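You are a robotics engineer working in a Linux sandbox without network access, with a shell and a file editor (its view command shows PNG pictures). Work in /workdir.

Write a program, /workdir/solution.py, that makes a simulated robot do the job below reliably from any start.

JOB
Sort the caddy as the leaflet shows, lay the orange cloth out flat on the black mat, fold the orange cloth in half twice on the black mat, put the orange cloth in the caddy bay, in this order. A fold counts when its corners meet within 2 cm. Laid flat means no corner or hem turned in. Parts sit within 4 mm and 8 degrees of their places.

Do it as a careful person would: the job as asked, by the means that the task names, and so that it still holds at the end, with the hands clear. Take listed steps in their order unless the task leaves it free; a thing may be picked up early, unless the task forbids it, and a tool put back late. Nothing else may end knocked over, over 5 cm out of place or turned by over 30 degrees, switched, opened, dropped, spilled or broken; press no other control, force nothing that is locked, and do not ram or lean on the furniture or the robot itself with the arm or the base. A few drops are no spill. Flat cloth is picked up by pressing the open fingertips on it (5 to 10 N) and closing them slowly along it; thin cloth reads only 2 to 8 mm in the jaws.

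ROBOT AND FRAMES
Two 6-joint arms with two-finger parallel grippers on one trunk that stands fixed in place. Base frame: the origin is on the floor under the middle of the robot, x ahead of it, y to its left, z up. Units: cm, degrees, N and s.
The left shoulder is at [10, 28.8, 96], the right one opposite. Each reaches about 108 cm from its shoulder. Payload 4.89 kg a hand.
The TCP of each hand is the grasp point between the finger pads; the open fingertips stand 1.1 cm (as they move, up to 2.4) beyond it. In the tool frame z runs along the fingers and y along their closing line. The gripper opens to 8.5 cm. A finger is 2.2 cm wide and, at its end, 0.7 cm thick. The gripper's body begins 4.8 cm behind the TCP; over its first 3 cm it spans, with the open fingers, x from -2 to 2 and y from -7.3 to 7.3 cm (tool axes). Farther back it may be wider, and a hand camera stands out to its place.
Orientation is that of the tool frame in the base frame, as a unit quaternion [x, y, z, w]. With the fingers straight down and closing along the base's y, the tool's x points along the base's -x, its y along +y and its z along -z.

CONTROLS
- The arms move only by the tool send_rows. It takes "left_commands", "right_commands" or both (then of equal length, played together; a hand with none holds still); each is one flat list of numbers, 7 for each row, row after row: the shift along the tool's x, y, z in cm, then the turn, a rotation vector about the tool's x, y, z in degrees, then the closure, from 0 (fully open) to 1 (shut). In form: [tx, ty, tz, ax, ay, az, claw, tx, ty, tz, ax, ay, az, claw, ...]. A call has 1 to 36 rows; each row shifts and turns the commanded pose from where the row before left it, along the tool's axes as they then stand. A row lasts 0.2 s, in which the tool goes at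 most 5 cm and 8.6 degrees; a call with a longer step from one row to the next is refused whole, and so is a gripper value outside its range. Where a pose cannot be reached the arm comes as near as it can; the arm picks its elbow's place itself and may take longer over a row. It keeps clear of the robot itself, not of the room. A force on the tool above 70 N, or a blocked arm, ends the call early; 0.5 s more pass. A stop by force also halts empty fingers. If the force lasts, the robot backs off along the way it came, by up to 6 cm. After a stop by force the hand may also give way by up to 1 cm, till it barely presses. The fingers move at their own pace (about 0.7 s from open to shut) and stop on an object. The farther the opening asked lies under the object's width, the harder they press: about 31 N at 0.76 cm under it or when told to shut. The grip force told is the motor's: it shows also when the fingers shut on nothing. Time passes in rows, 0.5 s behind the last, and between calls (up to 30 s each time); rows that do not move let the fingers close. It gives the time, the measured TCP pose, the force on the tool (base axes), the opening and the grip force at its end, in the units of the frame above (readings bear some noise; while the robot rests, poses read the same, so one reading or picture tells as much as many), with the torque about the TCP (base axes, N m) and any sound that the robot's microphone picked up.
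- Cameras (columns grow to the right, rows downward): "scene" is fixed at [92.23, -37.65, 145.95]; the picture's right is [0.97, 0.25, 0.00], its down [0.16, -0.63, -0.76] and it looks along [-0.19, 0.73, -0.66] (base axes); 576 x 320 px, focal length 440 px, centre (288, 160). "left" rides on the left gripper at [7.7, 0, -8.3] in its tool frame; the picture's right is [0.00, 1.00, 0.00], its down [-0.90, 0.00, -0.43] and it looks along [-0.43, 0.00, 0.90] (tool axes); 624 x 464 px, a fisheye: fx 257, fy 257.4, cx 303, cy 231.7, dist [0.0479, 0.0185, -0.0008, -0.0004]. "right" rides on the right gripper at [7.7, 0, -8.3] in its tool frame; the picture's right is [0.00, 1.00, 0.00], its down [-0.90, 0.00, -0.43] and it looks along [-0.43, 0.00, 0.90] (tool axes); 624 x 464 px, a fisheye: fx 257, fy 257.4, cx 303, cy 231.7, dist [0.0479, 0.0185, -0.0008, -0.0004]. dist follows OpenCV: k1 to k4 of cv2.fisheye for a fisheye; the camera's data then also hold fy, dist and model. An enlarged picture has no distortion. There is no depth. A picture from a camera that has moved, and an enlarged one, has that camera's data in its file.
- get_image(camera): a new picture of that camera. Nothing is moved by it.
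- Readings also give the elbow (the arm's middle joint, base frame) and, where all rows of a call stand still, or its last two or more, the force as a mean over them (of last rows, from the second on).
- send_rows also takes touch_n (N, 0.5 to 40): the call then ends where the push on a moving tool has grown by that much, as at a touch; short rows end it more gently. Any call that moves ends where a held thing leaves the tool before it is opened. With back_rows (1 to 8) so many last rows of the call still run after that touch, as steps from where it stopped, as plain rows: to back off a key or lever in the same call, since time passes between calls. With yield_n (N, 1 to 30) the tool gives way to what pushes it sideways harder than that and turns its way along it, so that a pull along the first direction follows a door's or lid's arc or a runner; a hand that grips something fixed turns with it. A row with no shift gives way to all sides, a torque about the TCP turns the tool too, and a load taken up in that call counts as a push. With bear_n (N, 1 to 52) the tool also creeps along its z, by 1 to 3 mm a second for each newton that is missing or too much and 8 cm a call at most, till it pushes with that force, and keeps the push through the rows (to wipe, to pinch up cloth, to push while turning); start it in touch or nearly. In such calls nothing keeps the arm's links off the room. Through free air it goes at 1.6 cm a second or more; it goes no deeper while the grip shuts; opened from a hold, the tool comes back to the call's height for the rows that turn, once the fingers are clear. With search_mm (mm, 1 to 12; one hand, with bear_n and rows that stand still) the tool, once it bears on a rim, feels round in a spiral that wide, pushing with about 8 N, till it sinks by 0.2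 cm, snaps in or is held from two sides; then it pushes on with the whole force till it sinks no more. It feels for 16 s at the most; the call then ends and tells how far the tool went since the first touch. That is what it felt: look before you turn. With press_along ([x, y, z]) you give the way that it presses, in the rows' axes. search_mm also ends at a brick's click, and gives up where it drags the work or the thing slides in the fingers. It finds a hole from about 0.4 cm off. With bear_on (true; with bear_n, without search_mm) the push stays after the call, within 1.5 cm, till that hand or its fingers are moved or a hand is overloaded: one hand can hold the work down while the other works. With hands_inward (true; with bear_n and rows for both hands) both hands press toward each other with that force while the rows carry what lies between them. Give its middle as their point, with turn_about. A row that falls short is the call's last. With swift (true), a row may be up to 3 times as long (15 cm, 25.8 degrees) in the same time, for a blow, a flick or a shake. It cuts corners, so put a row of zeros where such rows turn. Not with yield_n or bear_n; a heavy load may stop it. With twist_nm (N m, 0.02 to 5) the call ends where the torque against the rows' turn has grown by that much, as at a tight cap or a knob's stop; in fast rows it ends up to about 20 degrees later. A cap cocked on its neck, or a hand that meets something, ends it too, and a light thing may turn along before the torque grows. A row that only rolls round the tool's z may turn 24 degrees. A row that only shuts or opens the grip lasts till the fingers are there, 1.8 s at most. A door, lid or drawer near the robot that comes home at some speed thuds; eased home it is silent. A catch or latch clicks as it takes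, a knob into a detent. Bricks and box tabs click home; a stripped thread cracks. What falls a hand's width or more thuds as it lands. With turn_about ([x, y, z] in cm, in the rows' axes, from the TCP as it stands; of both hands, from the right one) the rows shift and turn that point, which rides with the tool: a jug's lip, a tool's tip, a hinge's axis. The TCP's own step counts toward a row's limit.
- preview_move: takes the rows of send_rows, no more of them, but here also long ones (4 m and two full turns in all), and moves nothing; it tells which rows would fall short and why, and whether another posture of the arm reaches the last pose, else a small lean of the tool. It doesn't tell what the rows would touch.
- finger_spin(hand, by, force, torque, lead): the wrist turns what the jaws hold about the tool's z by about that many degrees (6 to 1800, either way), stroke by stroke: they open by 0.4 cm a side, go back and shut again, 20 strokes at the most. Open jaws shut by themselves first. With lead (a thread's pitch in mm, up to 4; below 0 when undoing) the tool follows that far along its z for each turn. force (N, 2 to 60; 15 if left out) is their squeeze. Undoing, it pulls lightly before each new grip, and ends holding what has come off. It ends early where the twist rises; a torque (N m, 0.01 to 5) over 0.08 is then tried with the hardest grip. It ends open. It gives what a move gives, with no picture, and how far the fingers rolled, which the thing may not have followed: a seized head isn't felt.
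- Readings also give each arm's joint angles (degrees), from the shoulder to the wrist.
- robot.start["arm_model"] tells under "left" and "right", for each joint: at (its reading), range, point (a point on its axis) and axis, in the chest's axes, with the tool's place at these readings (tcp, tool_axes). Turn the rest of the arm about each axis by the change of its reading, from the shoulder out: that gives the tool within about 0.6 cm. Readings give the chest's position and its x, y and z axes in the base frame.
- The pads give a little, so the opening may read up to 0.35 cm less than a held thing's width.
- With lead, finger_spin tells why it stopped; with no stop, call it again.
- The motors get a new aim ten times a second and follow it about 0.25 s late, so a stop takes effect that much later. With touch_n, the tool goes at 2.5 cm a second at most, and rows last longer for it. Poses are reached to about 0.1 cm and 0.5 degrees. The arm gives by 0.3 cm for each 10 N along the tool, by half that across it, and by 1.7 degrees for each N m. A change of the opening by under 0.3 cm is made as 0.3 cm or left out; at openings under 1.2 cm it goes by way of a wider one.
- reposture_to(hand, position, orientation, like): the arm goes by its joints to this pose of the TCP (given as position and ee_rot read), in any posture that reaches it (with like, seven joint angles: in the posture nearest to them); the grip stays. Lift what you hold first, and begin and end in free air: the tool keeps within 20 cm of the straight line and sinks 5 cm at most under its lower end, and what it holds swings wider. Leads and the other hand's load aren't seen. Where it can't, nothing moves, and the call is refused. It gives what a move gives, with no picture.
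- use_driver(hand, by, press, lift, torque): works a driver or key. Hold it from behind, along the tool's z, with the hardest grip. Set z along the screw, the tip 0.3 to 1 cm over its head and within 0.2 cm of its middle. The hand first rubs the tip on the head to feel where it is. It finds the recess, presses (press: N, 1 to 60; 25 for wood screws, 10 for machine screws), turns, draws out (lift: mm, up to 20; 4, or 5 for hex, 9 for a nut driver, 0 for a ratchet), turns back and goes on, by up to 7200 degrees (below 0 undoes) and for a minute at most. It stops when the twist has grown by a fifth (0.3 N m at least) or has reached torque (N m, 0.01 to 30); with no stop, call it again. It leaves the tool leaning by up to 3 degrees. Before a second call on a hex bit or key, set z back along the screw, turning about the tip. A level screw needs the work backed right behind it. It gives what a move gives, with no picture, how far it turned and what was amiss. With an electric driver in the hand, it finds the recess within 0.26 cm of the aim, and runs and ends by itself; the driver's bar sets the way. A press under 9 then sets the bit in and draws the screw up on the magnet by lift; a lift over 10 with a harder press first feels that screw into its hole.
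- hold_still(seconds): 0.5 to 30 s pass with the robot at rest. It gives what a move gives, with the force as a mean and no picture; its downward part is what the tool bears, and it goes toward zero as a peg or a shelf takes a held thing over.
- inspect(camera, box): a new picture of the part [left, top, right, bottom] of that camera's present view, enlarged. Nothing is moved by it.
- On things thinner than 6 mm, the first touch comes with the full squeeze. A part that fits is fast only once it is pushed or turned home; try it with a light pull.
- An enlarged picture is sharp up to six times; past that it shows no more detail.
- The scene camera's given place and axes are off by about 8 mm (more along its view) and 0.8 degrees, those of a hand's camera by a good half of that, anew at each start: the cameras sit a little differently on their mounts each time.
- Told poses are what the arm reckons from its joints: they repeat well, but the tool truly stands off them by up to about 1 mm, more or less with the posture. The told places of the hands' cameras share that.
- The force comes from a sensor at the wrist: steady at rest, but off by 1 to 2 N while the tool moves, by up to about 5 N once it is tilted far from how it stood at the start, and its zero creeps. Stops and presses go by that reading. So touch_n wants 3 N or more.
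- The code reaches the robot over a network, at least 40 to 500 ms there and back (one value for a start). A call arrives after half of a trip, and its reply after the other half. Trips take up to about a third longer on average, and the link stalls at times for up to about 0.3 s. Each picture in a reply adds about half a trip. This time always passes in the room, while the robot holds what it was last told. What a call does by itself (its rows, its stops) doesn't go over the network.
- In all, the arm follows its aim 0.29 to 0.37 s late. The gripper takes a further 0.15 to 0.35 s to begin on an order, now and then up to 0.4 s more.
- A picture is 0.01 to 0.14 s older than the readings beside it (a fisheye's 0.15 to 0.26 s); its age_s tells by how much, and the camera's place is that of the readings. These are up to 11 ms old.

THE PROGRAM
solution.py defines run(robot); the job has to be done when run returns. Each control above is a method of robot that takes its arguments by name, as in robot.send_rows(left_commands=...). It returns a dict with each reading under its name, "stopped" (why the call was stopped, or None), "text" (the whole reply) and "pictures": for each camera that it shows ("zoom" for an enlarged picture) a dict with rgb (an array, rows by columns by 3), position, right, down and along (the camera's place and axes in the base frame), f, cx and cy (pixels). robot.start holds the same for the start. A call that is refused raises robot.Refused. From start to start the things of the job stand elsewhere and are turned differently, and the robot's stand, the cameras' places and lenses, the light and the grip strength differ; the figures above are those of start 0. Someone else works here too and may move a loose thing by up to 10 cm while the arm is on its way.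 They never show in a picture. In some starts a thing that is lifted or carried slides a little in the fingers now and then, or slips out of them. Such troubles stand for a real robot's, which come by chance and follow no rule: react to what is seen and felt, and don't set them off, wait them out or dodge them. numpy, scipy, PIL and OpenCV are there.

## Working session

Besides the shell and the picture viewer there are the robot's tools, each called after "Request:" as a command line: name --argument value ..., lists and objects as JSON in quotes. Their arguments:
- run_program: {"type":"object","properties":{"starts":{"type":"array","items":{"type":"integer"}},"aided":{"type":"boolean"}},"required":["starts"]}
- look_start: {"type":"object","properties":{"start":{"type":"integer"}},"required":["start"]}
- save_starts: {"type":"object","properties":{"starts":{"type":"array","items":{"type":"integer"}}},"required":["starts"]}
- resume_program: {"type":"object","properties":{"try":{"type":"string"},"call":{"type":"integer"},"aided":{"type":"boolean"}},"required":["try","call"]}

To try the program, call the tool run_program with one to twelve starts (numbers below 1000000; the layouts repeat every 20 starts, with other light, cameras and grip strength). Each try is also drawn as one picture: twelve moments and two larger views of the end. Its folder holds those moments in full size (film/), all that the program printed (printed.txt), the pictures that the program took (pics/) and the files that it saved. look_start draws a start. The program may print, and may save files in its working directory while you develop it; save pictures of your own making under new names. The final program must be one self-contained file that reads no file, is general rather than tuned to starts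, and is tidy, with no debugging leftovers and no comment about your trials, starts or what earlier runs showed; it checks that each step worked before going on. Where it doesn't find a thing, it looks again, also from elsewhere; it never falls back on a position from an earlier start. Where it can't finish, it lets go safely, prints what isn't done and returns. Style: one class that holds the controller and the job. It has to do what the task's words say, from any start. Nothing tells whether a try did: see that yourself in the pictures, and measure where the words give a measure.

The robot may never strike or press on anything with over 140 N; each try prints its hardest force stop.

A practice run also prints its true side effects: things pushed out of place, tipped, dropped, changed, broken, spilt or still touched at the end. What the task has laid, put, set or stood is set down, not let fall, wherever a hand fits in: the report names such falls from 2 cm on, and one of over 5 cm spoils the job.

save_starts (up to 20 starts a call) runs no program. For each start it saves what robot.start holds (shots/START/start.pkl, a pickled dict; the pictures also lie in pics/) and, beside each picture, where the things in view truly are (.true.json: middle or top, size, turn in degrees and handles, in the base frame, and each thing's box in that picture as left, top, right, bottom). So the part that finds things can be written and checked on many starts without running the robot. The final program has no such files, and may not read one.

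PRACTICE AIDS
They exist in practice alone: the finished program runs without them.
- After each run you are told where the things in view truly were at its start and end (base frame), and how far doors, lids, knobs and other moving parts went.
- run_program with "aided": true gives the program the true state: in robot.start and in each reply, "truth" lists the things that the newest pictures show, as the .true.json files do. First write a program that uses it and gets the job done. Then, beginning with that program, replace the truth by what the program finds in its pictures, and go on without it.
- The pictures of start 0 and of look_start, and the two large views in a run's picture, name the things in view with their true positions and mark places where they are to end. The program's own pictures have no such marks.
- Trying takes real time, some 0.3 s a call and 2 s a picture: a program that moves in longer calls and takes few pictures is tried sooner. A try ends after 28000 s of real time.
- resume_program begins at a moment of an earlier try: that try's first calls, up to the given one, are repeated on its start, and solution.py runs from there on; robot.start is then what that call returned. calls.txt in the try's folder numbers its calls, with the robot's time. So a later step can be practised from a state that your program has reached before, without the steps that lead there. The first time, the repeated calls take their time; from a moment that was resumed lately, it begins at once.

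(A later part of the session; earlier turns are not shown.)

```bash
cd /workdir; cat src/40_survey.py src/50_sort.py
```

```text
    # ------------------------------------------------------------ survey

    def set_frame(self, middle, yaw):
        self.origin = self.origin + self.axes @ middle
        self.axes = self.axes @ spin(yaw)

    def spot_mat(self):
        """Sets a rough frame from whichever camera shows the mat; its size tells its height."""
        square = (np.mean(MAT_SIZE),) * 2
        for camera in ('scene', 'left', 'right'):
            view = self.to_view(self.robot.get_image(camera=camera)['pictures'][camera])
            middle, yaw, score = max(
                (match_outline(view, np.array([60, 0, height]), square, 70, 1, range(0, 90, 9), is_black, 0.05)
                 for height in range(58, 92, 4)), key=lambda fit: fit[2])
            if score > 0.5:
                ahead = heading(middle) - 90
                return self.set_frame(middle, ahead + wrap(yaw - ahead, 90))
        raise RuntimeError('the black mat was not found')

    def survey(self):
        """Finds the mat and the table's edge, and learns how the left camera sits and tints."""
        self.park()
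        self.spot_mat()
        view = self.look_down(0 * Z, 40, 27, yaw=-80)
        middle, yaw, score = max(
            (match_outline(view, height * Z, MAT_SIZE, 9, 3, (-8, -4, 0, 4, 8), floor=0.05)
             for height in range(-7, 8)), key=lambda fit: fit[2])
        if score < 0.4:
            raise RuntimeError('the black mat was not found')
        self.set_frame(middle, yaw)
        views = []
        for yaw in (-85, 0, 90, 180):
            self.travel(27 * Z, attitude(yaw), FULL_OPENING)
            self.grip(FULL_OPENING)
            views.append(self.look(0 * Z, 20))
        views.append(self.look_down(-8 * Y, 25, 28, yaw=90))
        views.append(self.look_down(8 * X, 40, 32))
        self.mount_error, middle, yaw = fit_mat(views)
        views = [remount(view, self.mount_error) for view in views]
        views = [view._replace(origin=(view.origin - middle) @ spin(yaw), axes=spin(-yaw) @ view.axes)
                 for view in views]
        self.set_frame(middle, yaw)
        tint = np.median([plan(view, 0 * Z, 12, 2)[0].mean((0, 1)) for view in views], axis=0)
        self.gains = tint.mean() / tint
        line = np.outer(np.linspace(-12, 12, 25), X) - (MAT_SIZE[1] / 2 + 6.5) * Y - 0.2 * Z
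        found, clear = trace_edge(views[-2], line, np.tile(Y, (25, 1)), 6)
        if clear.sum() < 10:
            raise RuntimeError("the table's edge was not found")
        self.table_edge = np.median(found[clear, 1])
        return views

    # ------------------------------------------------------------ caddy

    def find_bay(self):
        """Finds the caddy's bay and which way the block with the holes lies from it."""
        def is_lined(rgb, places):
            return ndimage.uniform_filter((rgb.max(2) < 75) & (rgb[..., 1] > rgb[..., 2]), 30, float) > 0.4

        def woodiness(yaw):
            red, green, _ = cv2.split(plan(view, self.block_middle(yaw), BLOCK_LENGTH / 2, 4)[0] + 1.0)
            return np.mean((red > 1.28 * green) & (red < 1.7 * green))

        beside = (MAT_SIZE[0] + BAY_SIZE[0]) / 2 * X
        for middle in (beside, beside + 12 * (X - Y), beside + 12 * (X + Y), -beside):
            view = self.look_down(middle, 42, 26)
            middle, yaw, score = match_outline(view, middle + CADDY_TOP * Z, BAY_SIZE, 15, 3,
                                               range(0, 90, 4), is_lined, 0.08)
            if score > 0.4:
                break
        else:
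            raise RuntimeError('the caddy was not found')
        view = self.look_down(middle, 40, 24)
        self.bay, yaw, _ = match_outline(view, middle, BAY_SIZE, 2, 8, yaw + np.arange(-3, 4), floor=0.05)
        self.bay_yaw = wrap(max(yaw + np.arange(0, 360, 90), key=woodiness))
        self.holes = {}
        return view

    def view_caddy(self):
        """A view of the whole caddy, which is sought anew if it is not where it was."""
        if self.bay is not None:
            view = self.look_down(self.bay, 40, 24)
            middle, _, score = match_outline(view, self.bay, BAY_SIZE, 1, 8, [self.bay_yaw], floor=0.05)
            log('bay again', middle - self.bay, score)
            if score > 0.4 and span(middle - self.bay) < 0.3:
                return view
        return self.find_bay()

    def block_middle(self, yaw):
        return level(self.bay) + spin(yaw) @ X * (BAY_SIZE[0] + BLOCK_LENGTH) / 2 + CADDY_TOP * Z

    def off_bay(self, points):
        return outside(points, self.bay, self.bay_yaw, BAY_SIZE)

    def off_caddy(self, points):
        block = outside(points, self.block_middle(self.bay_yaw), self.bay_yaw, (BLOCK_LENGTH, BAY_SIZE[1]))
        return np.minimum(self.off_bay(points), block) - CADDY_WALL

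    def find_hole(self, part):
        """The middle of the floor of the hole that fits a part, and its yaw, or None."""
        block = self.block_middle(self.bay_yaw)

        def in_block(rgb, places):
            return outside(places, block, self.bay_yaw, (BLOCK_LENGTH - 2, BAY_SIZE[1] - 2)) < 0

        if part not in self.holes:
            view = self.look_down(block, 34, 11)
            for other in PARTS[PARTS.index(part):]:
                self.holes[other] = match_outline(view, block, np.add(other.size, HOLE_PLAY), 11, 20,
                                                  self.bay_yaw + np.array([0, 90]), in_block)[:2]
        middle, yaw = self.holes.pop(part)
        view = self.look_down(middle, 24, 4.5)
        middle, _, score = match_outline(view, middle, np.add(part.size, HOLE_PLAY), 1.2, 30, [yaw], floor=0.03)
        log('hole', middle, score)
        if score < 0.55:
            return None
        self.holes[part] = middle, yaw
        return middle - HOLE_DEPTH * Z, yaw

    # ------------------------------------------------------------ finding the parts

    def foot_at(self, point):
        """The place under point on which a part would stand."""
        if self.off_bay(point) < 0:
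            height = BAY_FLOOR
        elif self.off_caddy(point) < 0:
            height = CADDY_TOP
        else:
            height = 0 if outside(point, 0, 0, MAT_SIZE) < 0 else TABLE_TOP
        return level(point) + height * Z

    def spot_part(self, view, part):
        """Rough places where a part may stand, in the bay or round it; the likeliest first."""
        floor = level(self.bay) + BAY_FLOOR * Z
        if part.lid:
            rim, _, score = match_outline(view, floor + part.rim * Z, part.size, 22, 10,
                                          allowed=partial(may_stand, part), floor=0.03)
            return [self.foot_at(rim)] if score > 0.35 else []
        rgb, places = plan(view, floor + 0.7 * part.rim * Z, 24, 8)
        labels, _ = ndimage.label(ndimage.binary_opening(has_colour(rgb, part)))
        sizes = np.bincount(labels.ravel())
        patches = [(places[labels == label].mean(0), sizes[label])
                   for label in np.flatnonzero((sizes >= 25) & (sizes < 2500))]
        patches.sort(key=lambda patch: (self.off_bay(patch[0]) > 0.5, -patch[1]))
        return [self.foot_at(place) for place, _ in patches
                if self.off_bay(place) < 13 and place[1] > self.table_edge][:4]

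    def find_part(self, part, foot):
        """Where a part stands, seen from straight above a rough place: its foot and yaw, or None."""
        for _ in range(3):
            view = self.look_down(foot, 24, 5.5)
            rim, yaw, score = match_outline(view, foot + part.rim * Z, part.size, 2.5, 25,
                                            range(0, 180, 4) if len(part.size) > 1 else [0],
                                            partial(may_stand, part), 0.03)
            log('part', rim, yaw, score)
            if score < 0.42:
                return None
            foot = rim - part.rim * Z
            if span(foot - view.origin) < 1.0:
                break
        return foot, yaw

    def is_seated(self, part):
        """Whether a part is seen standing in its hole."""
        if part not in self.holes:
            return False
        middle, yaw = self.holes[part]
        seen = self.find_part(part, middle - HOLE_DEPTH * Z)
        if seen is None or span(seen[0] - middle) > 0.35:
            return False
        log('seated', seen[0] - middle)
        self.places[part] = seen
        return len(part.size) == 1 or abs(wrap(seen[1] - yaw, 180)) < 8

    # ------------------------------------------------------------ sorting

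    def clearance(self, points, part):
        """The least distance of points from the other parts."""
        gaps = [np.maximum(outside(points, foot, yaw, other.size), points[..., 2] - foot[2] - other.height).min()
                for other, (foot, yaw) in self.places.items() if other != part]
        return min(gaps, default=np.inf)

    def plan_grip(self, part, start, goal):
        """The grip with the most room at both places: the TCP from the foot, axes, turn and width."""
        is_round = len(part.size) == 1
        turn = 0.0 if is_round else wrap(goal[1] - start[1], 180)
        yaws = np.arange(0, 360, 15) if is_round else start[1] + np.arange(0, 360, 90)
        options = []
        for yaw, pitch in itertools.product(yaws, (-12, -20, -26, -33)):
            width = part.size[-1 if abs(wrap(yaw - start[1], 180)) < 45 else 0]
            axes = attitude(yaw, pitch)
            tip = max(HOLE_DEPTH + 0.45, part.rim - 2.4) * Z
            offset = tip - axes[:, 2] * finger_length(width) + 1.1 * abs(axes[2, 0]) * Z
            offset -= level(offset) * 0.25
            room = min(self.clearance(foot + (offset + hand_shape(width + gap) @ axes.T) @ spin(angle).T, part)
                       for foot, angle, gap in ((start[0], 0, 1.4), (goal[0], turn, 0.7)))
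            merit = min(room, 0.7) - abs(wrap(yaw - 180)) / 400 - abs(pitch + 24) / 200
            options.append((merit, offset, axes, width))
        for merit, offset, axes, width in sorted(options, key=lambda option: -option[0]):
            if all(self.joints('left', foot + spin(angle) @ offset, spin(angle) @ axes) is not None
                   for foot, angle in ((start[0], 0), (goal[0], turn))):
                log('grip', merit, offset, heading(-axes[:, 0]), np.degrees(np.arcsin(axes[2, 0])), turn, width)
                return offset, axes, turn, width
        raise RuntimeError('the %s is out of reach' % part.name)

    def settle(self, position, axes):
        """Moves to a pose and trims off what the arm missed it by."""
        self.move((position, axes), step=1.5)
        for _ in range(2):
            if np.linalg.norm(self.pose()[0] - position) > 0.03:
                self.move((position, axes))

    def holds(self, width):
        return abs(self.opening() - width + 0.15) < 0.35

    def seat(self, end, axes, width):
        """Lowers the held part into its hole, feeling round if it meets the rim; True once it is in."""
        ahead, above = unit(level(axes[:, 0])), HOLE_DEPTH + 1.1
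        for along, across in ((0, 0), (0.15, 0), (-0.15, 0), (0.3, 0), (-0.3, 0), (0, 0.12), (0, -0.12),
                              (0.45, 0), (-0.45, 0)):
            aim = end + along * ahead + across * axes[:, 1]
            self.settle(aim + above * Z, axes)
            if not self.holds(width):
                break
            self.move((aim - 0.5 * Z, axes), step=0.2, touch_n=4)
            height = self.pose()[0][2] - end[2]
            log('down', along, across, height, self.state['left_contact_force'])
            if height < 1.1:
                return True
            above = max(height, HOLE_DEPTH) + 0.4
            self.shift((above - height) * Z, step=0.5)
        return False

    def move_part(self, part, start, goal):
        """Takes a part from start to its hole; one that will not go in is put back."""
        offset, axes, turn, width = self.plan_grip(part, start, goal)
        position, rise = start[0] + offset, (part.height - offset[2] + 2.8) * Z
        self.travel(position + rise, axes, width + 1.4, height=max(13, position[2] + rise[2]))
        if self.move((position, axes), step=0.5, touch_n=5):
            self.settle(position, axes)
            self.grip(width - 0.8)
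            self.grip(0)
            log('held', self.pose()[0] - position, self.opening(), self.state['left_grip_force'])
        if self.holds(width):
            offset = self.pose()[0] - start[0]
            offset -= axes[:, 1] * (offset @ axes[:, 1])
            load = np.vstack([offset + hand_shape(width) @ axes.T, outline(part.size, 16)[0] @ spin(start[1]).T])
            for height in np.arange(CADDY_TOP + 1.1, 11, 0.5):
                way = np.linspace(level(start[0]), level(goal[0]), 25) + height * Z
                if self.clearance(way[:, None] + load, part) > 0.5:
                    break
            turned, end = spin(turn) @ axes, goal[0] + spin(turn) @ offset
            route = (way[0] + offset, axes), (end + (height - goal[0][2]) * Z, turned)
            self.move(*route, step=2)
            log('carried', height, self.opening(), self.state['left_contact_force'])
            if self.holds(width) and not self.seat(end, turned, width) and self.holds(width):
                log('put back')
                self.move(*route[::-1], step=2)
                self.move((position - 0.3 * Z, axes), step=0.3, touch_n=4)
        self.grip(max(width + 0.7, self.opening()))
        self.shift(rise, step=1.5)

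    def sort_part(self, part):
        """Puts a part into its hole and sees that it is there, in several tries if need be."""
        for attempt in range(5):
            view = self.view_caddy()
            for other in PARTS[PARTS.index(part) + 1:]:
                for foot in self.spot_part(view, other)[:1]:
                    self.places[other] = foot, self.bay_yaw
            feet = self.spot_part(view, part)
            if attempt:
                feet += self.spot_part(self.look_down(self.bay + 9 * spin(100 * attempt) @ X, 40, 30), part)
            log(part.name, np.array(feet))
            goal = self.find_hole(part)
            start = next(filter(None, (self.find_part(part, foot) for foot in feet)), None) if goal else None
            if start:
                self.move_part(part, start, goal)
            if self.is_seated(part):
                return
        raise RuntimeError('the %s could not be put into its hole' % part.name)
```

```bash
cd /workdir; cat src/60_cloth.py src/dbg.py; cat /tmp/run1.py; cat mk.sh
```

```text
    # ------------------------------------------------------------ handling cloth

    def see_cloth(self):
        """The cloth as it looks from straight above."""
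        def on_caddy(places):
            return self.off_caddy(places) < 1

        guesses = [self.cloth_place, level(self.bay) + 18 * Y, 0 * Z, -25 * X, level(self.bay), 50 * X + 10 * Y]
        for point in (guess for guess in guesses if guess is not None):
            for _ in range(3):
                view = self.look_down(point, 42, 25, pitch=-8)
                cloth = read_cloth(view, self.foot_at(point)[2] * Z + point + 0.15 * Z, on_caddy)
                if cloth is None:
                    break
                self.cloth_place = level(cloth.middle)
                if np.abs(level(cloth.edge) - point).max() < 22:
                    truth(self, ['cloth'])
                    log('     cloth area', cloth.area / CLOTH_SIDE ** 2, cloth.middle, 'corners', *['%s:%.1f' % (c.place[:2].round(1).tolist(), c.flaw) for c in cloth.corners], 't', self.state['time_s'], 'wall', int(_tm.time()) % 10000)
                    return cloth
                point = self.cloth_place
        raise RuntimeError('the orange cloth was not found')

    def reach_over(self, hand, tip, yaw, opening=0.0):
        """The most upright pose, swung along yaw, that has the fingertips at tip."""
        for pitch in range(0, 41, 4) if hand == 'right' else (0, 10, -10, 20, -20):
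            axes = attitude(yaw, pitch)
            position = tcp_over(tip, axes, opening)
            if self.joints(hand, position, axes) is not None:
                return position, axes
        raise RuntimeError('the cloth is out of reach')

    def set_on(self, spots, opening):
        """Sets the fingertips on the spots {hand: (place, yaw)}."""
        for hand, (place, yaw) in sorted(spots.items()):
            self.travel(*self.reach_over(hand, self.foot_at(place) + 1.8 * Z, yaw, opening), opening, hand, height=10)
        for hand in spots:
            self.touch_down(3, hand)

    def pinch(self, spots, width=4.4):
        """Pinches the cloth up at the spots; True if each hand then holds some."""
        for force in (7, 9):
            self.set_on(spots, width)
            self.grip(*[width] * 4, hands=spots, bear_n=force)
            self.grip(*np.arange(width - 0.7, 1.5, -0.7), 0, 0, hands=spots, bear_n=force)
            self.grip(0, hands=spots)
            self.shift(0.8 * Z, spots, step=0.4)
            self.grip(0, hands=spots)
            log('  pinch', *[(h, self.pose(h)[0].round(1).tolist(), int(np.degrees(np.arccos(-self.pose(h)[1][2, 2]))), self.opening(h)) for h in spots])
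            spots = {hand: spot for hand, spot in spots.items() if self.opening(hand) < 0.12}
            if not spots:
                return True
        return False

    def carry(self, ways, step=2.0):
        """Takes the shut fingertips through the ways {hand: [(tip, yaw)]}."""
        return self.move_hands({hand: [self.reach_over(hand, *stop) for stop in way] for hand, way in ways.items()},
                               step=step)

    def let_go(self, hands, opening):
        self.grip(opening, hands=hands)
        self.shift(5 * Z, hands, step=1.5)
        if 'right' in hands:
            self.park()

    def slide(self, spot, yaw, way, opening=0.0, force=4):
        """Presses on a spot of the cloth and slides it through the way [(place, turn)]."""
        self.set_on({'left': (spot, yaw)}, opening)
        self.grip(*[opening] * 3, bear_n=force)
        position, axes = self.pose()
        self.move(*((position + level(place - spot), spin(turn) @ axes) for place, turn in way),
                  step=1.3, turn=5, bear_n=force)
        self.shift(5 * Z, step=1.5)

    # ------------------------------------------------------------ laying the cloth out

    def drag(self, corner, places):
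        """Draws the cloth by a corner through the places; what trails behind is pulled smooth."""
        spot = press_spot(corner)
        tail, turn, way = spot + TRAIL * corner.inward, 0.0, []
        for start, end in zip([spot, *places], places):
            for point in np.linspace(start, end, 12):
                tail = point + TRAIL * unit(tail - point)
            turn += wrap(heading(tail - end) - heading(corner.inward) - turn)
            way.append((end, turn))
        self.slide(spot, wrap(heading(corner.inward) + turn / 2 - 90, 180) + 90 - turn / 2, way)
        self.cloth_place = end + (CLOTH_SIDE / np.sqrt(2) - PRESS_INSET) * unit(tail - end)

    def shake_out(self, cloth, bearing):
        """Lifts the cloth by a bit of its edge till it hangs free, and lays it trailing on the mat."""
        index = (cloth.edge @ spin(bearing) @ X).argmax() + 14
        ahead, point, behind = cloth.edge.take(index + np.array([8, 0, -8]), 0, mode='wrap')
        inward = np.cross(Z, unit(ahead - behind))
        tip, yaw = level(point + inward), wrap(heading(inward) - 90, 180) + 90
        if self.pinch({'left': (tip, yaw)}):
            self.carry({'left': [(tip + 15 * Z, yaw), (tip / 2 + 36 * Z, yaw), (10 * X + 4 * Y + 36 * Z, 45)]})
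            self.carry({'left': [(np.array(stop), 45) for stop in ((10, 6, 30), (-4, 2, 17), (-22, -8, 1))]})
            self.cloth_place = -9 * X - 3 * Y
        self.let_go(['left'], 3.5)

    def smooth(self, cloth, pulls):
        """Pulls the corner that promises most; pulls counts those made toward each station."""
        def merit(corner, station):
            stroke = STATIONS[station] - press_spot(corner)
            outward = -stroke @ corner.inward
            facing = -corner.inward @ unit(STATIONS[station] - STATIONS.mean(0))
            if facing < 0.5 or outward < max(2, 0.3 * span(stroke)):
                return -np.inf
            return min(outward, 12) - 2.5 * corner.flaw - 4 * pulls[station]

        options = [option for option in itertools.product(cloth.corners, range(4)) if merit(*option) > -np.inf]
        if not options:
            return False
        corner, station = max(options, key=lambda option: merit(*option))
        log('pull', station, corner.place, merit(corner, station))
        self.drag(corner, STATIONS[[station]])
        pulls[station] += 1
        return True

    def lay_flat(self, cloth):
        """Works on the cloth till it lies flat and square on the mat; returns it and its corners."""
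        pulls, best, stalled = np.zeros(4), 0, 0
        for attempt in range(40):
            square = find_square(cloth)
            stalled = 0 if square or cloth.area > 1.03 * best else stalled + 1
            best = max(best, cloth.area)
            leading = [corner for corner in cloth.corners if corner.inward @ unit(cloth.middle) > 0.3]
            if square:
                strokes = [place - press_spot(corner) for corner, place in zip(square, SQUARE)]
                log('square', span(np.array(strokes)), outside(cloth.edge, 0, 0, MAT_SIZE).max())
                if span(strokes).max() < 2.6 and outside(cloth.edge, 0, 0, MAT_SIZE).max() < -0.2:
                    return cloth, square
                index = np.argmax([span(stroke) - stroke @ corner.inward for corner, stroke in zip(square, strokes)])
                log('centre', index)
                self.drag(square[index], SQUARE[[index]])
            elif cloth.middle[0] > MAT_SIZE[0] / 2 and self.off_caddy(cloth.edge).min() > 0 and leading and stalled < 3:
                corner = min(leading, key=lambda corner: corner.flaw + span(corner.place) / 10)
                log('sweep', corner.place)
                self.drag(corner, SWEEP[SWEEP[:, 0] < corner.place[0] - 3])
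            elif self.off_caddy(cloth.middle) < 0 or stalled > 5 or not self.smooth(cloth, pulls):
                log('shake out')
                self.shake_out(cloth, 225 + 100 * attempt)
                best = 0
            cloth = self.see_cloth()
        raise RuntimeError('the cloth would not lie flat')

    # ------------------------------------------------------------ folding

    def fold_once(self, cloth, square):
        """Lifts the cloth along its middle, so that its halves hang together, and lays it over."""
        spots = {}
        for hand, (a, b) in (('right', square[:2]), ('left', square[2:])):
            middle, inward = (a.place + b.place) / 2, np.cross(Z, unit(b.place - a.place))
            nearest = cloth.edge[span(cloth.edge - middle).argmin()]
            spots[hand] = (level(middle + ((nearest - middle) @ inward + 1.6) * inward),
                           wrap(heading(inward) - 90, 180) + 90)
        if self.pinch(spots):
            across = np.cross(unit(spots['left'][0] - spots['right'][0]), Z)
            for stops in (((0, 15), (-6, 17), (-14, 14.5)), ((-6, 10.3), (0, 6.5), (5, 3), (9, 0.6))):
                self.carry({hand: [(place + side * across + height * Z, yaw) for side, height in stops]
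                            for hand, (place, yaw) in spots.items()}, step=1.7)
                log('  fold 1', self.opening('right'), self.opening('left'))
        self.let_go(HANDS, 3)

    def edge_pose(self, tip, pitch, opening=0.0, yaw=0.0):
        """The pose that points away from the robot, pitched down, with the lower fingertip at tip."""
        axes = attitude(yaw, 0, 90 - pitch)
        return tip + axes[:, 1] * opening / 2 - axes[:, 2] * finger_length(opening), axes, opening

    def overhang(self, box, by):
        """Slides the folded cloth till its near end stands out over the table's edge.

        Returns the cloth as it then lies, or None if that did not work.
        """
        inset = min(box.length / 2 + 1, 11)
        spot = box.middle + (inset - box.length / 2) * box.along
        goal = np.array([np.clip(spot[0], -6, 6), self.table_edge - by + inset, 0])
        self.slide(spot, heading(box.along) - 90, [(goal, 90 - heading(box.along))], 7, force=5)
        self.cloth_place = goal + (box.length / 2 - inset) * Y
        cloth = self.see_cloth()
        moved = fit_box(cloth)
        out = self.table_edge - (moved.middle + (moved.length / 2 - box.length) * moved.along)[1]
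        log('overhang', out, *moved)
        return cloth if abs(out - by) < 1 and abs(moved.length - box.length) < 1.5 and moved.along[1] > 0.98 else None

    def take_overhang(self, x):
        """Scoops up the end that stands out over the table's edge and grips all its layers.

        Returns where the fingertips then are, or None if they are empty.
        """
        edge = np.array([x, self.table_edge, 0])
        self.travel(*self.edge_pose(edge - 4 * Y + 16 * Z, 90, 5))
        self.move(self.edge_pose(edge - 7 * Y + 9 * Z, 18, 5),
                  *(self.edge_pose(edge - out * Y - 3.4 * Z, 18, 5) for out in (5.25, 0.25)))
        tip = edge - 0.55 * Y
        self.move(self.edge_pose(tip, 18, 5), step=1)
        self.move(*(self.edge_pose(tip, 18, opening) for opening in (4, 3, 2, 0)))
        self.grip(0)
        log('  edge grip', self.opening(), self.state['left_contact_force'])
        if self.opening() > 0.12:
            return tip
        self.release_edge(tip, 18, 3)
        return None

    def release_edge(self, tip, pitch, opening, yaw=0.0):
        """Opens the fingers and draws them back off the cloth's end."""
        position, axes, _ = self.edge_pose(tip, pitch, opening, yaw)
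        if pitch > 90:
            position = self.pose()[0] + 0.3 * Z
        self.move((position, axes, opening))
        self.grip(opening)
        position = position - 5 * axes[:, 2]
        self.move((position, axes), (position + 10 * Z, axes), step=1.5)

    def fold_again(self, strip):
        """Folds the near end of the strip over onto its far end."""
        box = fit_box(strip)
        ends = np.array([[(box_corner(strip, box, side, end) - box.middle) @ box.along for end in (-1, 1)]
                         for side in (-1, 1)])
        length, skew = ends[0, 1] - ends[0, 0], ends[1].sum() - ends[0].sum()
        log('strip', *box, ends)
        strip = self.overhang(box, 2.2)
        if strip is None:
            return
        box = fit_box(strip)
        near = level(box_corner(strip, box, -1, 1)) - length * box.along
        tip = self.take_overhang(near[0] + 5.5)
        if tip is None:
            return
        stroke = (length - 2 * (tip - near) @ box.along - 0.6 + np.clip(skew / 3, -0.5, 0.5)) * box.along
        arc = ((0.08, 4.1, 35), (0.25, 8.1, 60), (0.5, 9.6, 85), (0.75, 7.1, 110), (0.92, 3.9, 125), (1, 1.7, 135))
        self.move(*(self.edge_pose(tip + share * stroke + height * Z, pitch) for share, height, pitch in arc),
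                  step=1.5)
        log('  fold 2', self.opening())
        self.release_edge(tip + stroke, 135, 2)
        self.cloth_place = box.middle + length / 4 * box.along

    def stow(self, packet):
        """Lifts the folded cloth by its last crease and lays it into the bay."""
        self.view_caddy()
        length = fit_box(packet).length
        packet = self.overhang(fit_box(packet), 2.6)
        if packet is None:
            return
        box = fit_box(packet)
        tip = self.take_overhang(box.middle[0])
        if tip is None:
            return
        hanging = (box.middle - tip) @ box.along + box.length / 2
        yaw = wrap(self.bay_yaw, 90)
        along, floor = spin(yaw) @ Y, level(self.bay) + BAY_FLOOR * Z
        height = hanging + CADDY_TOP + 2
        lift = ((0, 3.8, 30), (3.5, 9.8, 55), (9.5, height - 0.7, 80), (12, height, 90))
        self.move(*(self.edge_pose(tip + ahead * Y + up * Z, pitch) for ahead, up, pitch in lift), step=1.5)
        far = floor + (length / 2 - 0.2) * along
        self.move(self.edge_pose(level(far) + height * Z, 90, yaw=yaw), step=1.5)
        log('  over bay', self.opening(), hanging)
        self.look(self.bay, 16, 'scene')
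        arc = ((90, 0.8, 90), (75, 0.1, 88), (55, 0, 80), (35, 0, 72), (18, 0, 65), (6, 0, 60))
        for slope, slack, pitch in arc:
            tip = far + (hanging + slack) * (np.sin(np.radians(slope)) * Z - np.cos(np.radians(slope)) * along)
            self.move(self.edge_pose(tip, pitch, yaw=yaw), step=1.2)
        self.look(self.bay, 16, 'scene')
        self.release_edge(tip, pitch, 3, yaw)
        self.cloth_place = level(self.bay)

    # ------------------------------------------------------------ the job

    def sort_caddy(self):
        for part in PARTS:
            self.sort_part(part)
            truth(self)

    def fold_and_stow(self):
        """Takes the cloth from the state that it is seen in to the next, till it lies in the bay."""
        folds = 0
        for _ in range(16):
            cloth = self.see_cloth()
            log('state', folds, *fit_box(cloth))
            if folds == 2 and is_folded(cloth, CLOTH_SIDE / 2):
                self.undone = self.undone[-1:]
                if self.off_bay(cloth.edge).max() < 0:
                    return
                if self.off_caddy(cloth.edge).min() > 0:
                    self.stow(cloth)
                    continue
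            if folds and is_folded(cloth, CLOTH_SIDE):
                self.fold_again(cloth)
                folds = 2
            else:
                self.fold_once(*self.lay_flat(cloth))
                folds = 1
        raise RuntimeError('the cloth could not be folded and stowed')


import pickle as _pk, time as _tm, traceback as _tb
_LOG = open('log.txt', 'w')
def log(*a):
    _LOG.write(' '.join(str(np.round(x, 2).tolist()) if isinstance(x, (np.ndarray, np.floating, float)) else str(x) for x in a) + '\n'); _LOG.flush()


class _Spy:
    def __init__(s, r):
        s._r = r; s.start = r.start; s.n = 0; s.calls = 0; s.truth = None; s.job = None
    def __getattr__(s, name):
        f = getattr(s._r, name)
        def call(**k):
            r = f(**k); s.calls += 1
            if name in ('inspect', 'get_image'):
                s.truth = r.get('truth'); s.n += 1
                p = r['pictures']['zoom' if name == 'inspect' else k['camera']]
                j = s.job
                _pk.dump(dict(pic=p, truth=s.truth, cam=k['camera'], frame=(j.origin, j.axes), err=j.mount_error, gains=j.gains,
                              state={a: b for a, b in j.state.items() if a not in ('pictures', 'arm_model')}), open('p%03d.pkl' % s.n, 'wb'))
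                log('  #%d pic p%03d' % (s.calls, s.n), k['camera'])
            elif r.get('stopped') and 'as much as was asked' not in r['stopped']:
                log('  #%d STOP' % s.calls, r['stopped'][:70])
            return r
        return call


def truth(j, names=None):
    T = j.robot.truth
    for t in (T.get('things', []) if isinstance(T, dict) else T or []):
        if 'tilt' in t and (names is None or t['name'].split()[0] in names):
            log('     true', t['name'].split()[0], j.local(t['centre']), t['yaw'], t['tilt'])
        if t['name'] == 'orange cloth' and names and 'cloth' in names:
            log('     true cloth', j.local(t['own_corners']).round(1), t['lies_open'], round(t['top_z'] - 74.2, 1))


def run(robot):
    spy = _Spy(robot); j = Job(spy); spy.job = j
    try:
        j.survey(); log('frame', j.origin, heading(j.axes[:, 0]), 'edge', j.table_edge, j.mount_error, j.gains, 't', j.state['time_s'])
        j.sort_caddy()
        j.fold_and_stow()
        log('DONE')
    except Exception:
        log(_tb.format_exc()[-400:])
cat /workdir/src/[0-9]*.py /workdir/src/dbg.py $1 > /workdir/solution.py; python3 -m py_compile /workdir/solution.py; date
```

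View /workdir/start0/pics/000_scene.png

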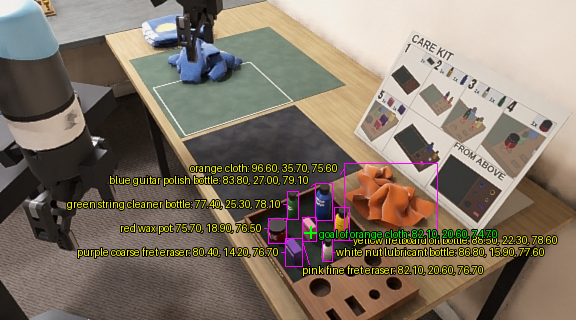

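```bash
cd /workdir; ls runs | tail -12; cat dev/last.sh; cat /tmp/sum.py; cat /tmp/t8.py; cat dev/pm.py; d=$(ls -d runs/029*start12*); ls $d; sed -n '/^state 0/,$p' $d/log.txt | cut -c1-260
```

```text
028_start7
028_start8
029_start0
029_start1
029_start10
029_start11
029_start12
029_start13
029_start14
029_start15
029_start2
029_start3
# prints the folders of the newest run
n=$(ls -d /workdir/runs/* | sort | tail -1 | sed 's/_start.*//'); ls -d ${n}_* | sort -V
import sys,re,numpy as np,itertools
for d in sys.argv[1:]:
    out=[]; mis=''
    for l in open(d+'/log.txt'):
        l=l.strip(); w=l.split()
        if l.startswith('pinch'): out.append('P'+'/'.join(re.findall(r', ([\d.]+)\)',l)))
        elif l.startswith('true cloth'):
            c=np.array(eval(l[11:l.index(']]')+2])); D=[np.linalg.norm(a-b) for a,b in itertools.combinations(c,2)]; D.sort()
            mis='(m%.1f)'%D[-1] if D[-1]<12 else '(m%.1f)'%D[1] if D[1]<8 else ''
        elif l.startswith('cloth area'): out.append('| A'+w[2]+mis); mis=''
        elif l.startswith('down'):
            if float(w[3])>0.35 or w[1:3]!=['0','0']: out.append('down%s,%s:%s'%tuple(w[1:4]))
        elif l.startswith('pull'): out.append('pull'+w[1])
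        elif l.startswith('centre'): out.append('c'+w[1])
        elif l.startswith('sweep'): out.append('sweep')
        elif l.startswith('edge grip'): out.append('E'+w[2])
        elif l.startswith('overhang'): out.append('o'+w[1])
        elif l.startswith('fold '):
            if min(map(float,w[2:]))<.12: out.append(l)
        elif l.startswith('state'):
            if w[1]!='0': out.append('[%sx%s b%s]'%tuple(w[-3:]))
        elif re.match(r'(yellow|blue|white|green|red|pink|purple) ',l): out.append(w[0][0])
        elif 'pic p' in l or l.startswith(('true','File','^','~','j.','Trace','strip','self.','raise','hole','part','grip','held','carried','seated','bay again','frame','square','over bay')) or not l: pass
        else: out.append(l[:90])
    print(d.split('start')[1]+':',' '.join(out))
# t8.py cols scale runprefix [skip]: cloth pictures of the tries, one row a try
exec(open('/workdir/dev/off.py').read())
import re
cols=int(sys.argv[1]); s=float(sys.argv[2]); skip=int(sys.argv[3]); ims=[]
for d in sys.argv[4:]:
    L=open(d+'/log.txt').read().split('\n'); row=[]; last=None
    for l in L:
        m=re.search(r'pic (p\d+)',l)
        if m: last=m.group(1)
        if 'cloth area' in l: row.append(last)
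    row=row[skip:][:cols] if skip>=0 else row[-cols:]
    for p in row:
        f=d+'/'+p+'.pkl'; D=pickle.load(open(f,'rb')); v=ld(f)
        g=D.get('gains',np.ones(3)); v=v._replace(rgb=np.clip(v.rgb*g,0,255).astype(np.uint8))
        ce=level(v.origin)+.15*Z
        ims.append(draw(v,ce,read_cloth(v,ce),s,R=21,txt=d.split('start')[1]+' '+p,T=D['truth']))
    ims+=[np.zeros((5,5,3),np.uint8)]*(-len(ims)%cols if row else cols)
sheet(ims,cols)
# montage of pickled pictures: pm.py cols width files...
import sys,pickle,cv2,numpy as np,os
cols=int(sys.argv[1]); W=int(sys.argv[2]); ims=[]
for f in sys.argv[3:]:
    im=pickle.load(open(f,'rb'))['pic']['rgb'][:,:,::-1]; h=int(im.shape[0]*W/im.shape[1]); im=cv2.resize(im,(W,h),interpolation=cv2.INTER_AREA)
    cv2.putText(im,f.split('/')[-2].split('start')[-1]+' '+os.path.basename(f)[:-4],(3,14),0,0.5,(0,255,255),1); ims.append(im)
rows=[]
for i in range(0,len(ims),cols):
    r=ims[i:i+cols]; H=max(a.shape[0] for a in r)
    rows.append(np.hstack([np.pad(a,((0,H-a.shape[0]),(0,0),(0,0))) for a in r]+[np.zeros((H,W,3),np.uint8)]*(cols-len(r))))
cv2.imwrite('/workdir/v/m.png',np.vstack(rows))
calls.txt
film
film.png
log.txt
p001.pkl
p002.pkl
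p003.pkl
p004.pkl
p005.pkl
p006.pkl
p007.pkl
p008.pkl
p009.pkl
p010.pkl
p011.pkl
p012.pkl
p013.pkl
p014.pkl
p015.pkl
p016.pkl
p017.pkl
p018.pkl
p019.pkl
p020.pkl
p021.pkl
p022.pkl
p023.pkl
p024.pkl
p025.pkl
p026.pkl
p027.pkl
p028.pkl
p029.pkl
p030.pkl
p031.pkl
p032.pkl
p033.pkl
p034.pkl
p035.pkl
p036.pkl
p037.pkl
p038.pkl
p039.pkl
p040.pkl
p041.pkl
p042.pkl
p043.pkl
p044.pkl
p045.pkl
p046.pkl
p047.pkl
p048.pkl
p049.pkl
p050.pkl
p051.pkl
p052.pkl
pics
printed.txt
solution.py
state 0 [28.42, 15.11, 0.0] [-0.11, 0.99, 0.0] 16.94 13.57 2.26
sweep [21.27, 7.7, -0.05]
  #226 pic p040 left
     true cloth [[-17.7, 12.5, 0.3], [-13.6, -15.0, 0.1], [11.8, -3.6, 0.1], [9.7, 15.9, 0.2]] 0.91 3.2
     cloth area 0.89 [-2.68, 1.64, 0.15] corners [11.3, -4.1]:2.7 [9.8, 16.1]:0.4 [-17.9, 12.6]:0.4 [-13.6, -15.1]:0.4 t 394.4 wall 2540
pull 0 [-13.62, -15.06, 0.15] 6.79
  #234 pic p041 left
     true cloth [[-19.2, 9.7, 0.5], [-23.1, -17.1, 0.1], [5.0, -18.6, 0.0], [5.9, 8.8, 0.3]] 0.97 2.0
     cloth area 0.94 [-7.18, -4.91, 0.15] corners [5.1, -18.5]:0.2 [6.1, 9.0]:0.4 [-19.5, 9.8]:2.5 [-23.1, -17.1]:0.4 t 414.1 wall 2601
pull 2 [6.09, 8.97, 0.15] 9.99
  #242 pic p042 left
     true cloth [[-15.1, 16.9, 0.4], [-15.0, -10.5, 0.1], [12.4, -10.2, 0.1], [12.5, 17.6, 0.1]] 1.0 0.7
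     cloth area 0.99 [-0.71, 3.29, 0.15] corners [12.7, -10.3]:0.3 [12.6, 18.0]:0.5 [-15.3, 17.1]:0.5 [-15.0, -10.6]:0.5 t 433.5 wall 2653
square [4.61, 4.93, 5.29, 4.63] 0.33
centre 1
  #250 pic p043 left
     true cloth [[-11.2, 15.2, 0.4], [-14.3, -12.0, 0.1], [13.5, -14.9, 0.1], [16.2, 12.8, 0.1]] 1.0 0.6
     cloth area 1.0 [1.54, -0.05, 0.15] corners [13.6, -14.9]:0.4 [16.3, 13.0]:0.5 [-11.4, 15.4]:0.5 [-14.4, -12.0]:0.4 t 448.0 wall 2694
square [2.85, 0.26, 2.44, 3.49] -0.27
centre 0
  #258 pic p044 left
     true cloth [[-13.2, 12.9, 0.2], [-13.9, -14.8, 0.1], [14.0, -15.0, 0.1], [14.3, 12.6, 0.1]] 1.0 0.6
     cloth area 0.99 [0.71, -1.35, 0.15] corners [14.2, -15.0]:0.4 [14.3, 12.8]:0.5 [-13.4, 13.0]:0.4 [-13.9, -14.9]:0.4 t 467.1 wall 2742
square [0.15, 0.29, 0.57, 0.55] -1.39
  pinch ('right', [0.2, -13.9, 3.0], 3, 0.24) ('left', [0.5, 10.9, 3.2], 0, 0.24)
  fold 1 0.24 0.24
  fold 1 0.24 0.24
  #275 pic p045 left
     true cloth [[-2.8, 13.2, 0.3], [-3.2, -14.6, 0.3], [-2.8, -14.9, 0.1], [-1.7, 12.7, 0.1]] 0.53 1.8
     cloth area 0.51 [4.16, -1.27, 0.15] corners [10.8, -15.9]:0.5 [11.3, 12.5]:0.5 [-2.7, 13.3]:0.4 [-3.3, -14.9]:0.5 t 511.2 wall 2912
state 1 [4.21, -1.31, 0.0] [0.03, 1.0, 0.0] 13.69 27.74 0.6
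strip [4.21, -1.31, 0.0] [0.03, 1.0, 0.0] 13.69 27.74 0.6 [[-13.57, 14.25], [-14.4, 13.95]]
  #283 pic p046 left
     true cloth [[-3.3, 6.1, 0.3], [-3.0, -21.7, -0.2], [-2.5, -21.8, -0.7], [-2.2, 5.7, 0.1]] 0.51 1.7
     cloth area 0.5 [4.05, -7.94, 0.15] corners [10.9, -22.7]:0.5 [10.8, 6.0]:0.5 [-3.3, 6.2]:0.5 [-3.1, -21.8]:0.4 t 533.1 wall 2969
overhang 1.94 [4.12, -7.9, 0.0] [0.0, 1.0, 0.0] 13.74 27.38 1.02
  edge grip 0.28 [0.6, 4.4, 3.2]
  fold 2 0.24
  #295 pic p047 left
     true cloth [[-3.2, 6.3, 0.3], [-3.1, 5.2, 0.4], [-2.5, 5.2, 0.6], [-2.2, 5.9, 0.1]] 0.28 2.3
     cloth area 0.26 [3.9, -1.21, 0.15] corners [11.2, -8.1]:0.3 [10.7, 5.7]:0.4 [-3.2, 6.3]:0.8 [-3.5, -8.1]:0.4 t 567.5 wall 3098
state 2 [3.98, -1.22, 0.0] [0.02, 1.0, 0.0] 13.79 13.89 0.42
  #298 pic p048 left
bay again [0.03, -0.02, 0.0] 0.81
  #306 pic p049 left
     true cloth [[-3.2, -8.1, 0.3], [-3.1, -9.2, 0.4], [-2.6, -9.3, 0.6], [-2.3, -8.6, 0.1]] 0.28 2.0
     cloth area 0.25 [3.94, -15.42, 0.15] corners [11.2, -22.1]:0.4 [10.8, -8.4]:0.5 [-3.3, -8.1]:0.7 [-3.3, -22.3]:0.4 t 594.4 wall 3178
overhang 2.42 [4.01, -15.41, 0.0] [-0.0, 1.0, 0.0] 13.98 13.75 0.39
  edge grip 0.32 [0.9, 4.0, 7.6]
  over bay 0.28 12.02
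  #314 pic p050 scene
  #321 pic p051 scene
  #327 pic p052 left
     true cloth [[20.9, 0.3, 0.7], [21.2, 0.7, 0.7], [21.3, 0.4, 1.0], [22.1, -1.3, 0.6]] 0.27 3.4
     cloth area 0.25 [28.25, -6.15, 0.65] corners [35.3, -12.9]:0.6 [34.8, 1.4]:0.5 [21.3, 0.4]:0.5 [20.8, -13.6]:0.5 t 640.8 wall 3466
state 2 [28.37, -6.08, 0.0] [-0.05, 1.0, 0.0] 13.48 13.8 1.0
DONE
```

```bash
cd /workdir; python3 /tmp/sum.py $(sh dev/last.sh) | sed 's/.*\(| A0.2[0-9](m[0-9.]*) \[\)/\1/' | cut -c1-400; for s in 1 2 12 14 15; do grep -h "true cloth" runs/029_start$s/log.txt | tail -2; done; fs=""; for s in 1 2 12 15; do d=runs/029_start$s; fs="$fs $(ls $d/p*.pkl | tail -3)"; done; python3 dev/pm.py 3 420 $fs
```

```text
0: y b w g r r r r r RuntimeError: the red pot could not be put into its hole
| A0.23(m3.5) [13.27x12.98 b1.16] DONE
| A0.24(m3.6) [13.6x12.92 b1.55] DONE
| A0.24(m3.7) [13.63x13.24 b1.69] DONE
| A0.23(m2.9) [13.37x13.02 b0.6] DONE
| A0.23(m3.2) [13.34x12.92 b0.68] DONE
| A0.25(m2.2) [13.48x13.8 b1.0] DONE
13: y b w g r p p | A0.31 sweep | A0.75 pull3 | A0.86 pull1 | A0.98 pull0 | A1.0 pull2 | A1.02 c1 | A1.01 c0 | A1.01 ce if self.pinch(spots): log('  pinch', *[(h, self.pose(h)[0].round(1).tolist(), int(np.degrees(np.arccos(-self.pos ValueError: cannot convert float NaN to integer
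| A0.25(m2.7) [13.48x13.56 b0.67] DONE
| A0.24(m3.5) [13.44x13.66 b0.46] DONE
     true cloth [[-4.3, -8.3, 0.5], [-4.0, -9.0, 0.7], [-3.6, -9.4, 0.8], [-3.4, -8.7, 0.3]] 0.27 3.2
     true cloth [[20.6, -0.9, 0.8], [20.3, -0.4, 0.9], [20.8, -0.7, 1.1], [21.2, -3.8, 0.8]] 0.27 4.1
     true cloth [[-3.5, -8.3, 0.4], [-3.1, -9.1, 0.6], [-2.7, -9.4, 0.7], [-2.5, -8.7, 0.2]] 0.27 2.0
     true cloth [[20.4, -0.7, 0.7], [20.7, 0.4, 0.7], [20.6, -0.3, 0.9], [20.9, -3.2, 0.7]] 0.28 3.8
     true cloth [[-3.2, -8.1, 0.3], [-3.1, -9.2, 0.4], [-2.6, -9.3, 0.6], [-2.3, -8.6, 0.1]] 0.28 2.0
     true cloth [[20.9, 0.3, 0.7], [21.2, 0.7, 0.7], [21.3, 0.4, 1.0], [22.1, -1.3, 0.6]] 0.27 3.4
     true cloth [[-3.6, -8.1, 0.5], [-3.5, -9.0, 0.6], [-2.9, -9.1, 0.7], [-2.5, -8.4, 0.2]] 0.27 2.0
     true cloth [[21.2, 0.1, 0.7], [21.2, 0.7, 0.8], [21.2, 0.2, 1.0], [21.7, -2.0, 0.7]] 0.27 3.6
     true cloth [[-2.8, -8.5, 0.4], [-2.8, -9.3, 0.5], [-1.9, -9.6, 0.7], [-2.1, -9.0, 0.2]] 0.27 1.7
     true cloth [[19.9, 0.4, 0.7], [20.4, 1.2, 0.7], [20.7, 0.7, 1.0], [21.6, -2.1, 0.7]] 0.27 3.4
```

View /workdir/v/m.png

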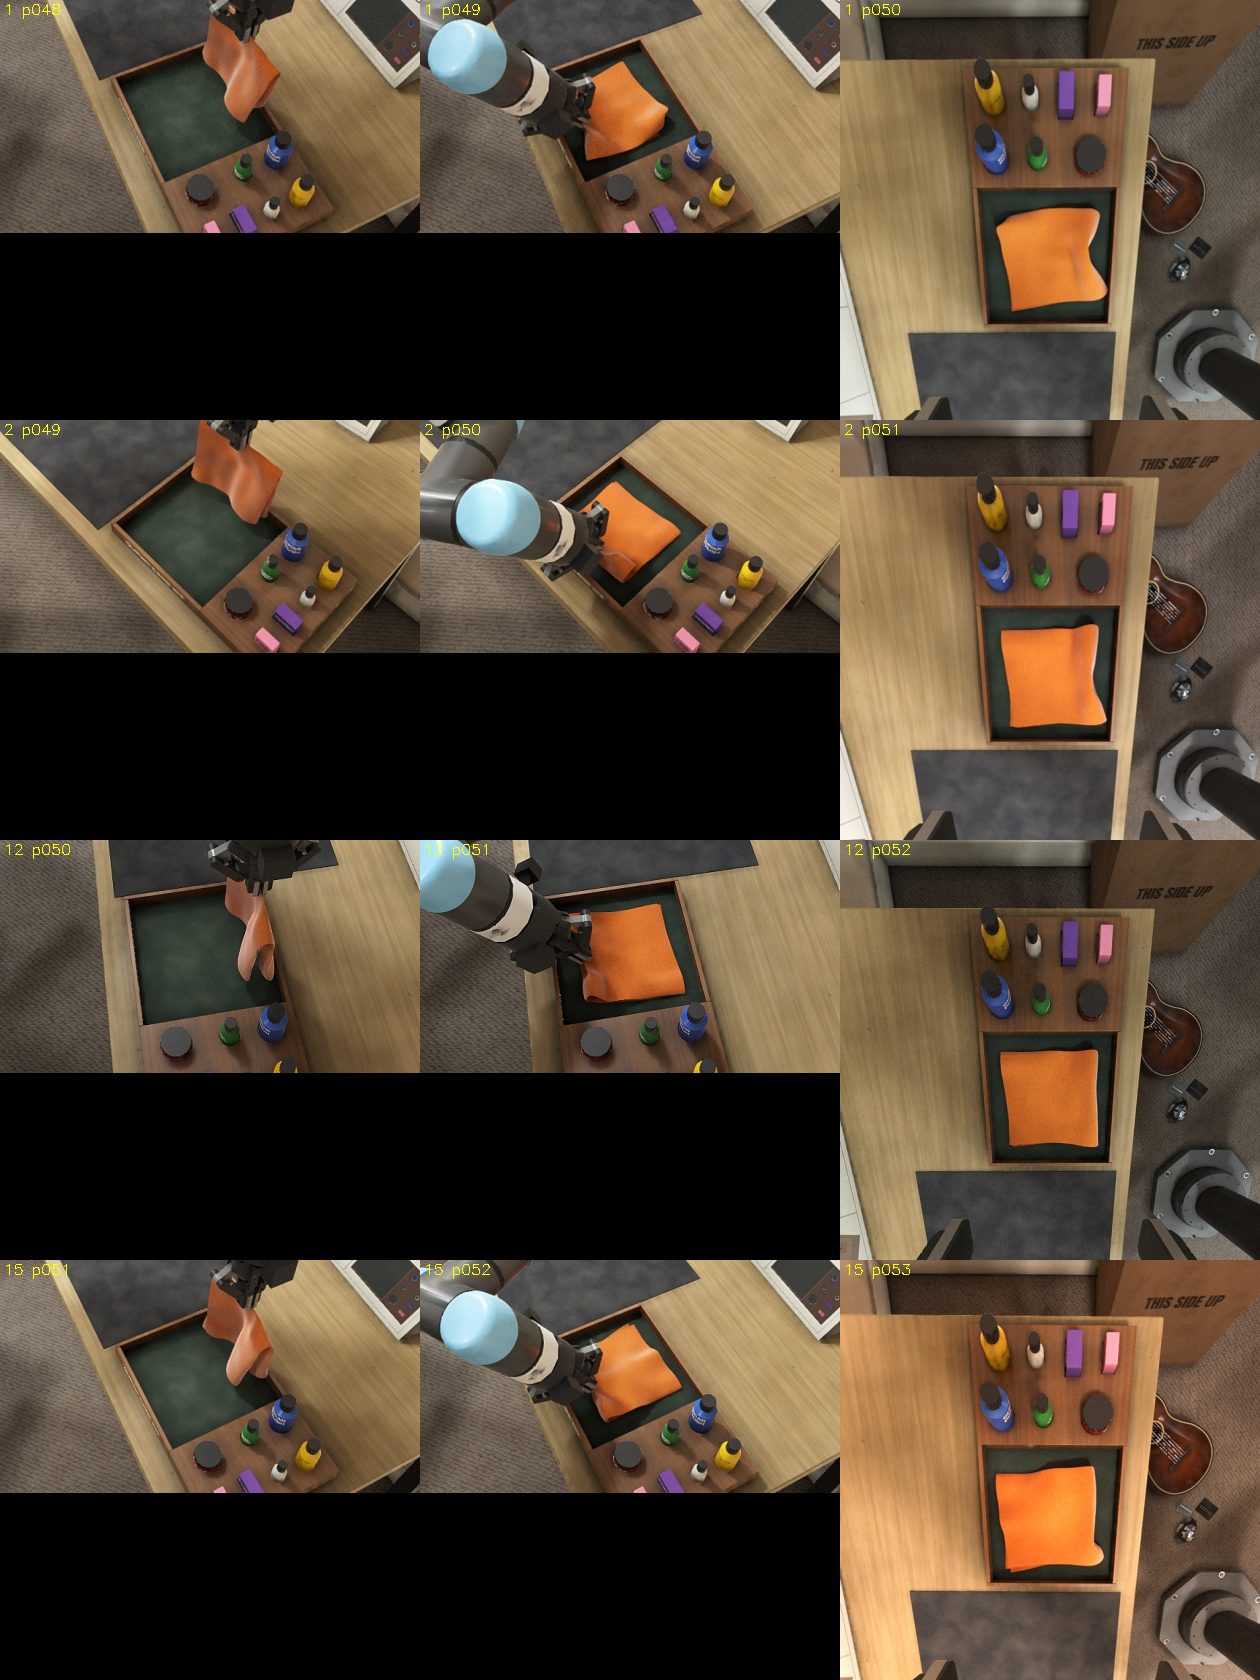

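```bash
cd /workdir; for s in 11 14; do echo == $s; sed -n '/^pink/,/^state/p' runs/029_start$s/log.txt | grep -v "true\|pic p" | cut -c1-170 | head -30; done; sed -n 150,160p runs/029_start11/calls.txt | cut -c1-250; ls runs/029_start11/film runs/029_start11/pics | head -30; tail -20 runs/029_start11/printed.txt
```

```text
== 11
pink eraser [[28.81, -5.85, 0.5]]
hole [46.77, -12.96, 2.4] 0.85
part [27.91, -6.11, 4.3] 0.0 0.89
grip 0.69 [-0.8, -0.0, 5.13] -180.0 26.0 -0.0 1.5
held [0.01, 0.03, 0.03] 1.4 26.8
carried 5.0 1.4 [1.0, 0.2, -0.3]
down 0 0 2.22 [1.7, -0.3, 0.8]
down 0.15 0 2.27 [1.5, -0.1, 0.8]
down -0.15 0 1.55 [1.3, -0.3, 1.2]
part [46.79, -13.0, 4.2] -0.0 0.87
seated [0.02, -0.04, -2.0]
bay again [-0.03, -0.02, 0.0] 0.84
purple eraser [[31.34, -11.88, 0.5]]
hole [46.73, -8.57, 2.4] 0.84
part [31.26, -11.86, 4.3] 0.0 0.87
grip 0.46 [0.0, -0.76, 5.01] -90.0 26.0 -0.0 3.6
held [0.01, 0.01, 0.09] 3.31 29.5
carried 5.0 3.31 [0.4, -0.8, -1.2]
down 0 0 0.11 [1.0, -0.3, 1.0]
part [46.77, -8.59, 4.2] -0.01 0.84
seated [0.04, -0.02, -2.0]
     cloth area 0.31 [28.18, 15.23, -0.05] corners [35.5, 10.1]:4.0 [37.8, 16.8]:3.6 [35.3, 23.8]:1.8 [20.0, 22.2]:4.2 [17.6, 17.2]:6.6 [21.4, 7.8]:2.6 t 413.2 wall 2528
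state 0 [28.37, 15.14, 0.0] [-0.11, 0.99, 0.0] 16.87 13.45 2.08
== 14
pink eraser [[28.04, -6.01, 0.5]]
hole [46.81, -12.83, 2.4] 0.85
part [28.02, -6.04, 4.3] 0.01 0.88
grip 0.69 [-0.8, -0.0, 5.13] -179.99 26.0 0.03 1.5
held [-0.01, 0.06, -0.09] 1.41 25.5
carried 5.0 1.41 [0.4, 1.1, 0.9]
down 0 0 0.1 [0.4, 0.9, 2.4]
part [46.83, -12.94, 4.2] 0.02 0.87
seated [0.02, -0.11, -2.0]
bay again [-0.02, -0.03, 0.0] 0.83
purple eraser [[31.39, -11.86, 0.5]]
hole [46.79, -8.43, 2.4] 0.83
part [31.3, -11.72, 4.3] 0.0 0.87
grip 0.46 [0.0, -0.76, 5.01] -90.0 26.0 0.31 3.6
held [0.0, 0.0, -0.02] 3.33 34.6
carried 5.0 3.33 [-0.5, -0.1, -0.4]
down 0 0 1.91 [2.6, -3.0, 2.2]
part [46.91, -8.41, 4.2] 0.01 0.85
seated [0.12, 0.02, -2.0]
     cloth area 0.31 [28.12, 15.25, -0.05] corners [32.0, 7.6]:6.5 [35.4, 10.0]:4.0 [37.7, 16.8]:3.8 [35.3, 23.9]:1.7 [19.8, 22.2]:4.2 [17.9, 16.7]:6.6 [21.4, 7.8]:2.5 t 
state 0 [28.31, 15.16, 0.0] [-0.11, 0.99, 0.0] 17.04 13.52 2.04
150 264.6 s send_rows
151 265.8 s send_rows
152 267.0 s send_rows
153 269.6 s send_rows
154 270.8 s send_rows
155 273.9 s send_rows
156 275.3 s send_rows
157 279.7 s send_rows
158 281.3 s send_rows
159 282.4 s send_rows
160 284.9 s send_rows
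runs/029_start11/film:
00_0s.png
01_32s.png
02_56s.png
03_89s.png
04_115s.png
05_169s.png
06_212s.png
07_295s.png
08_370s.png
09_518s.png
10_609s.png
11_708s.png

runs/029_start11/pics:
000_left.json
000_left.png
000_right.json
000_right.png
000_scene.json
000_scene.png
002_scene.json
002_scene.png
006_zoom.json
006_zoom.png
010_zoom.json
010_zoom.png
014_zoom.json
014_zoom.png
018_zoom.json
```

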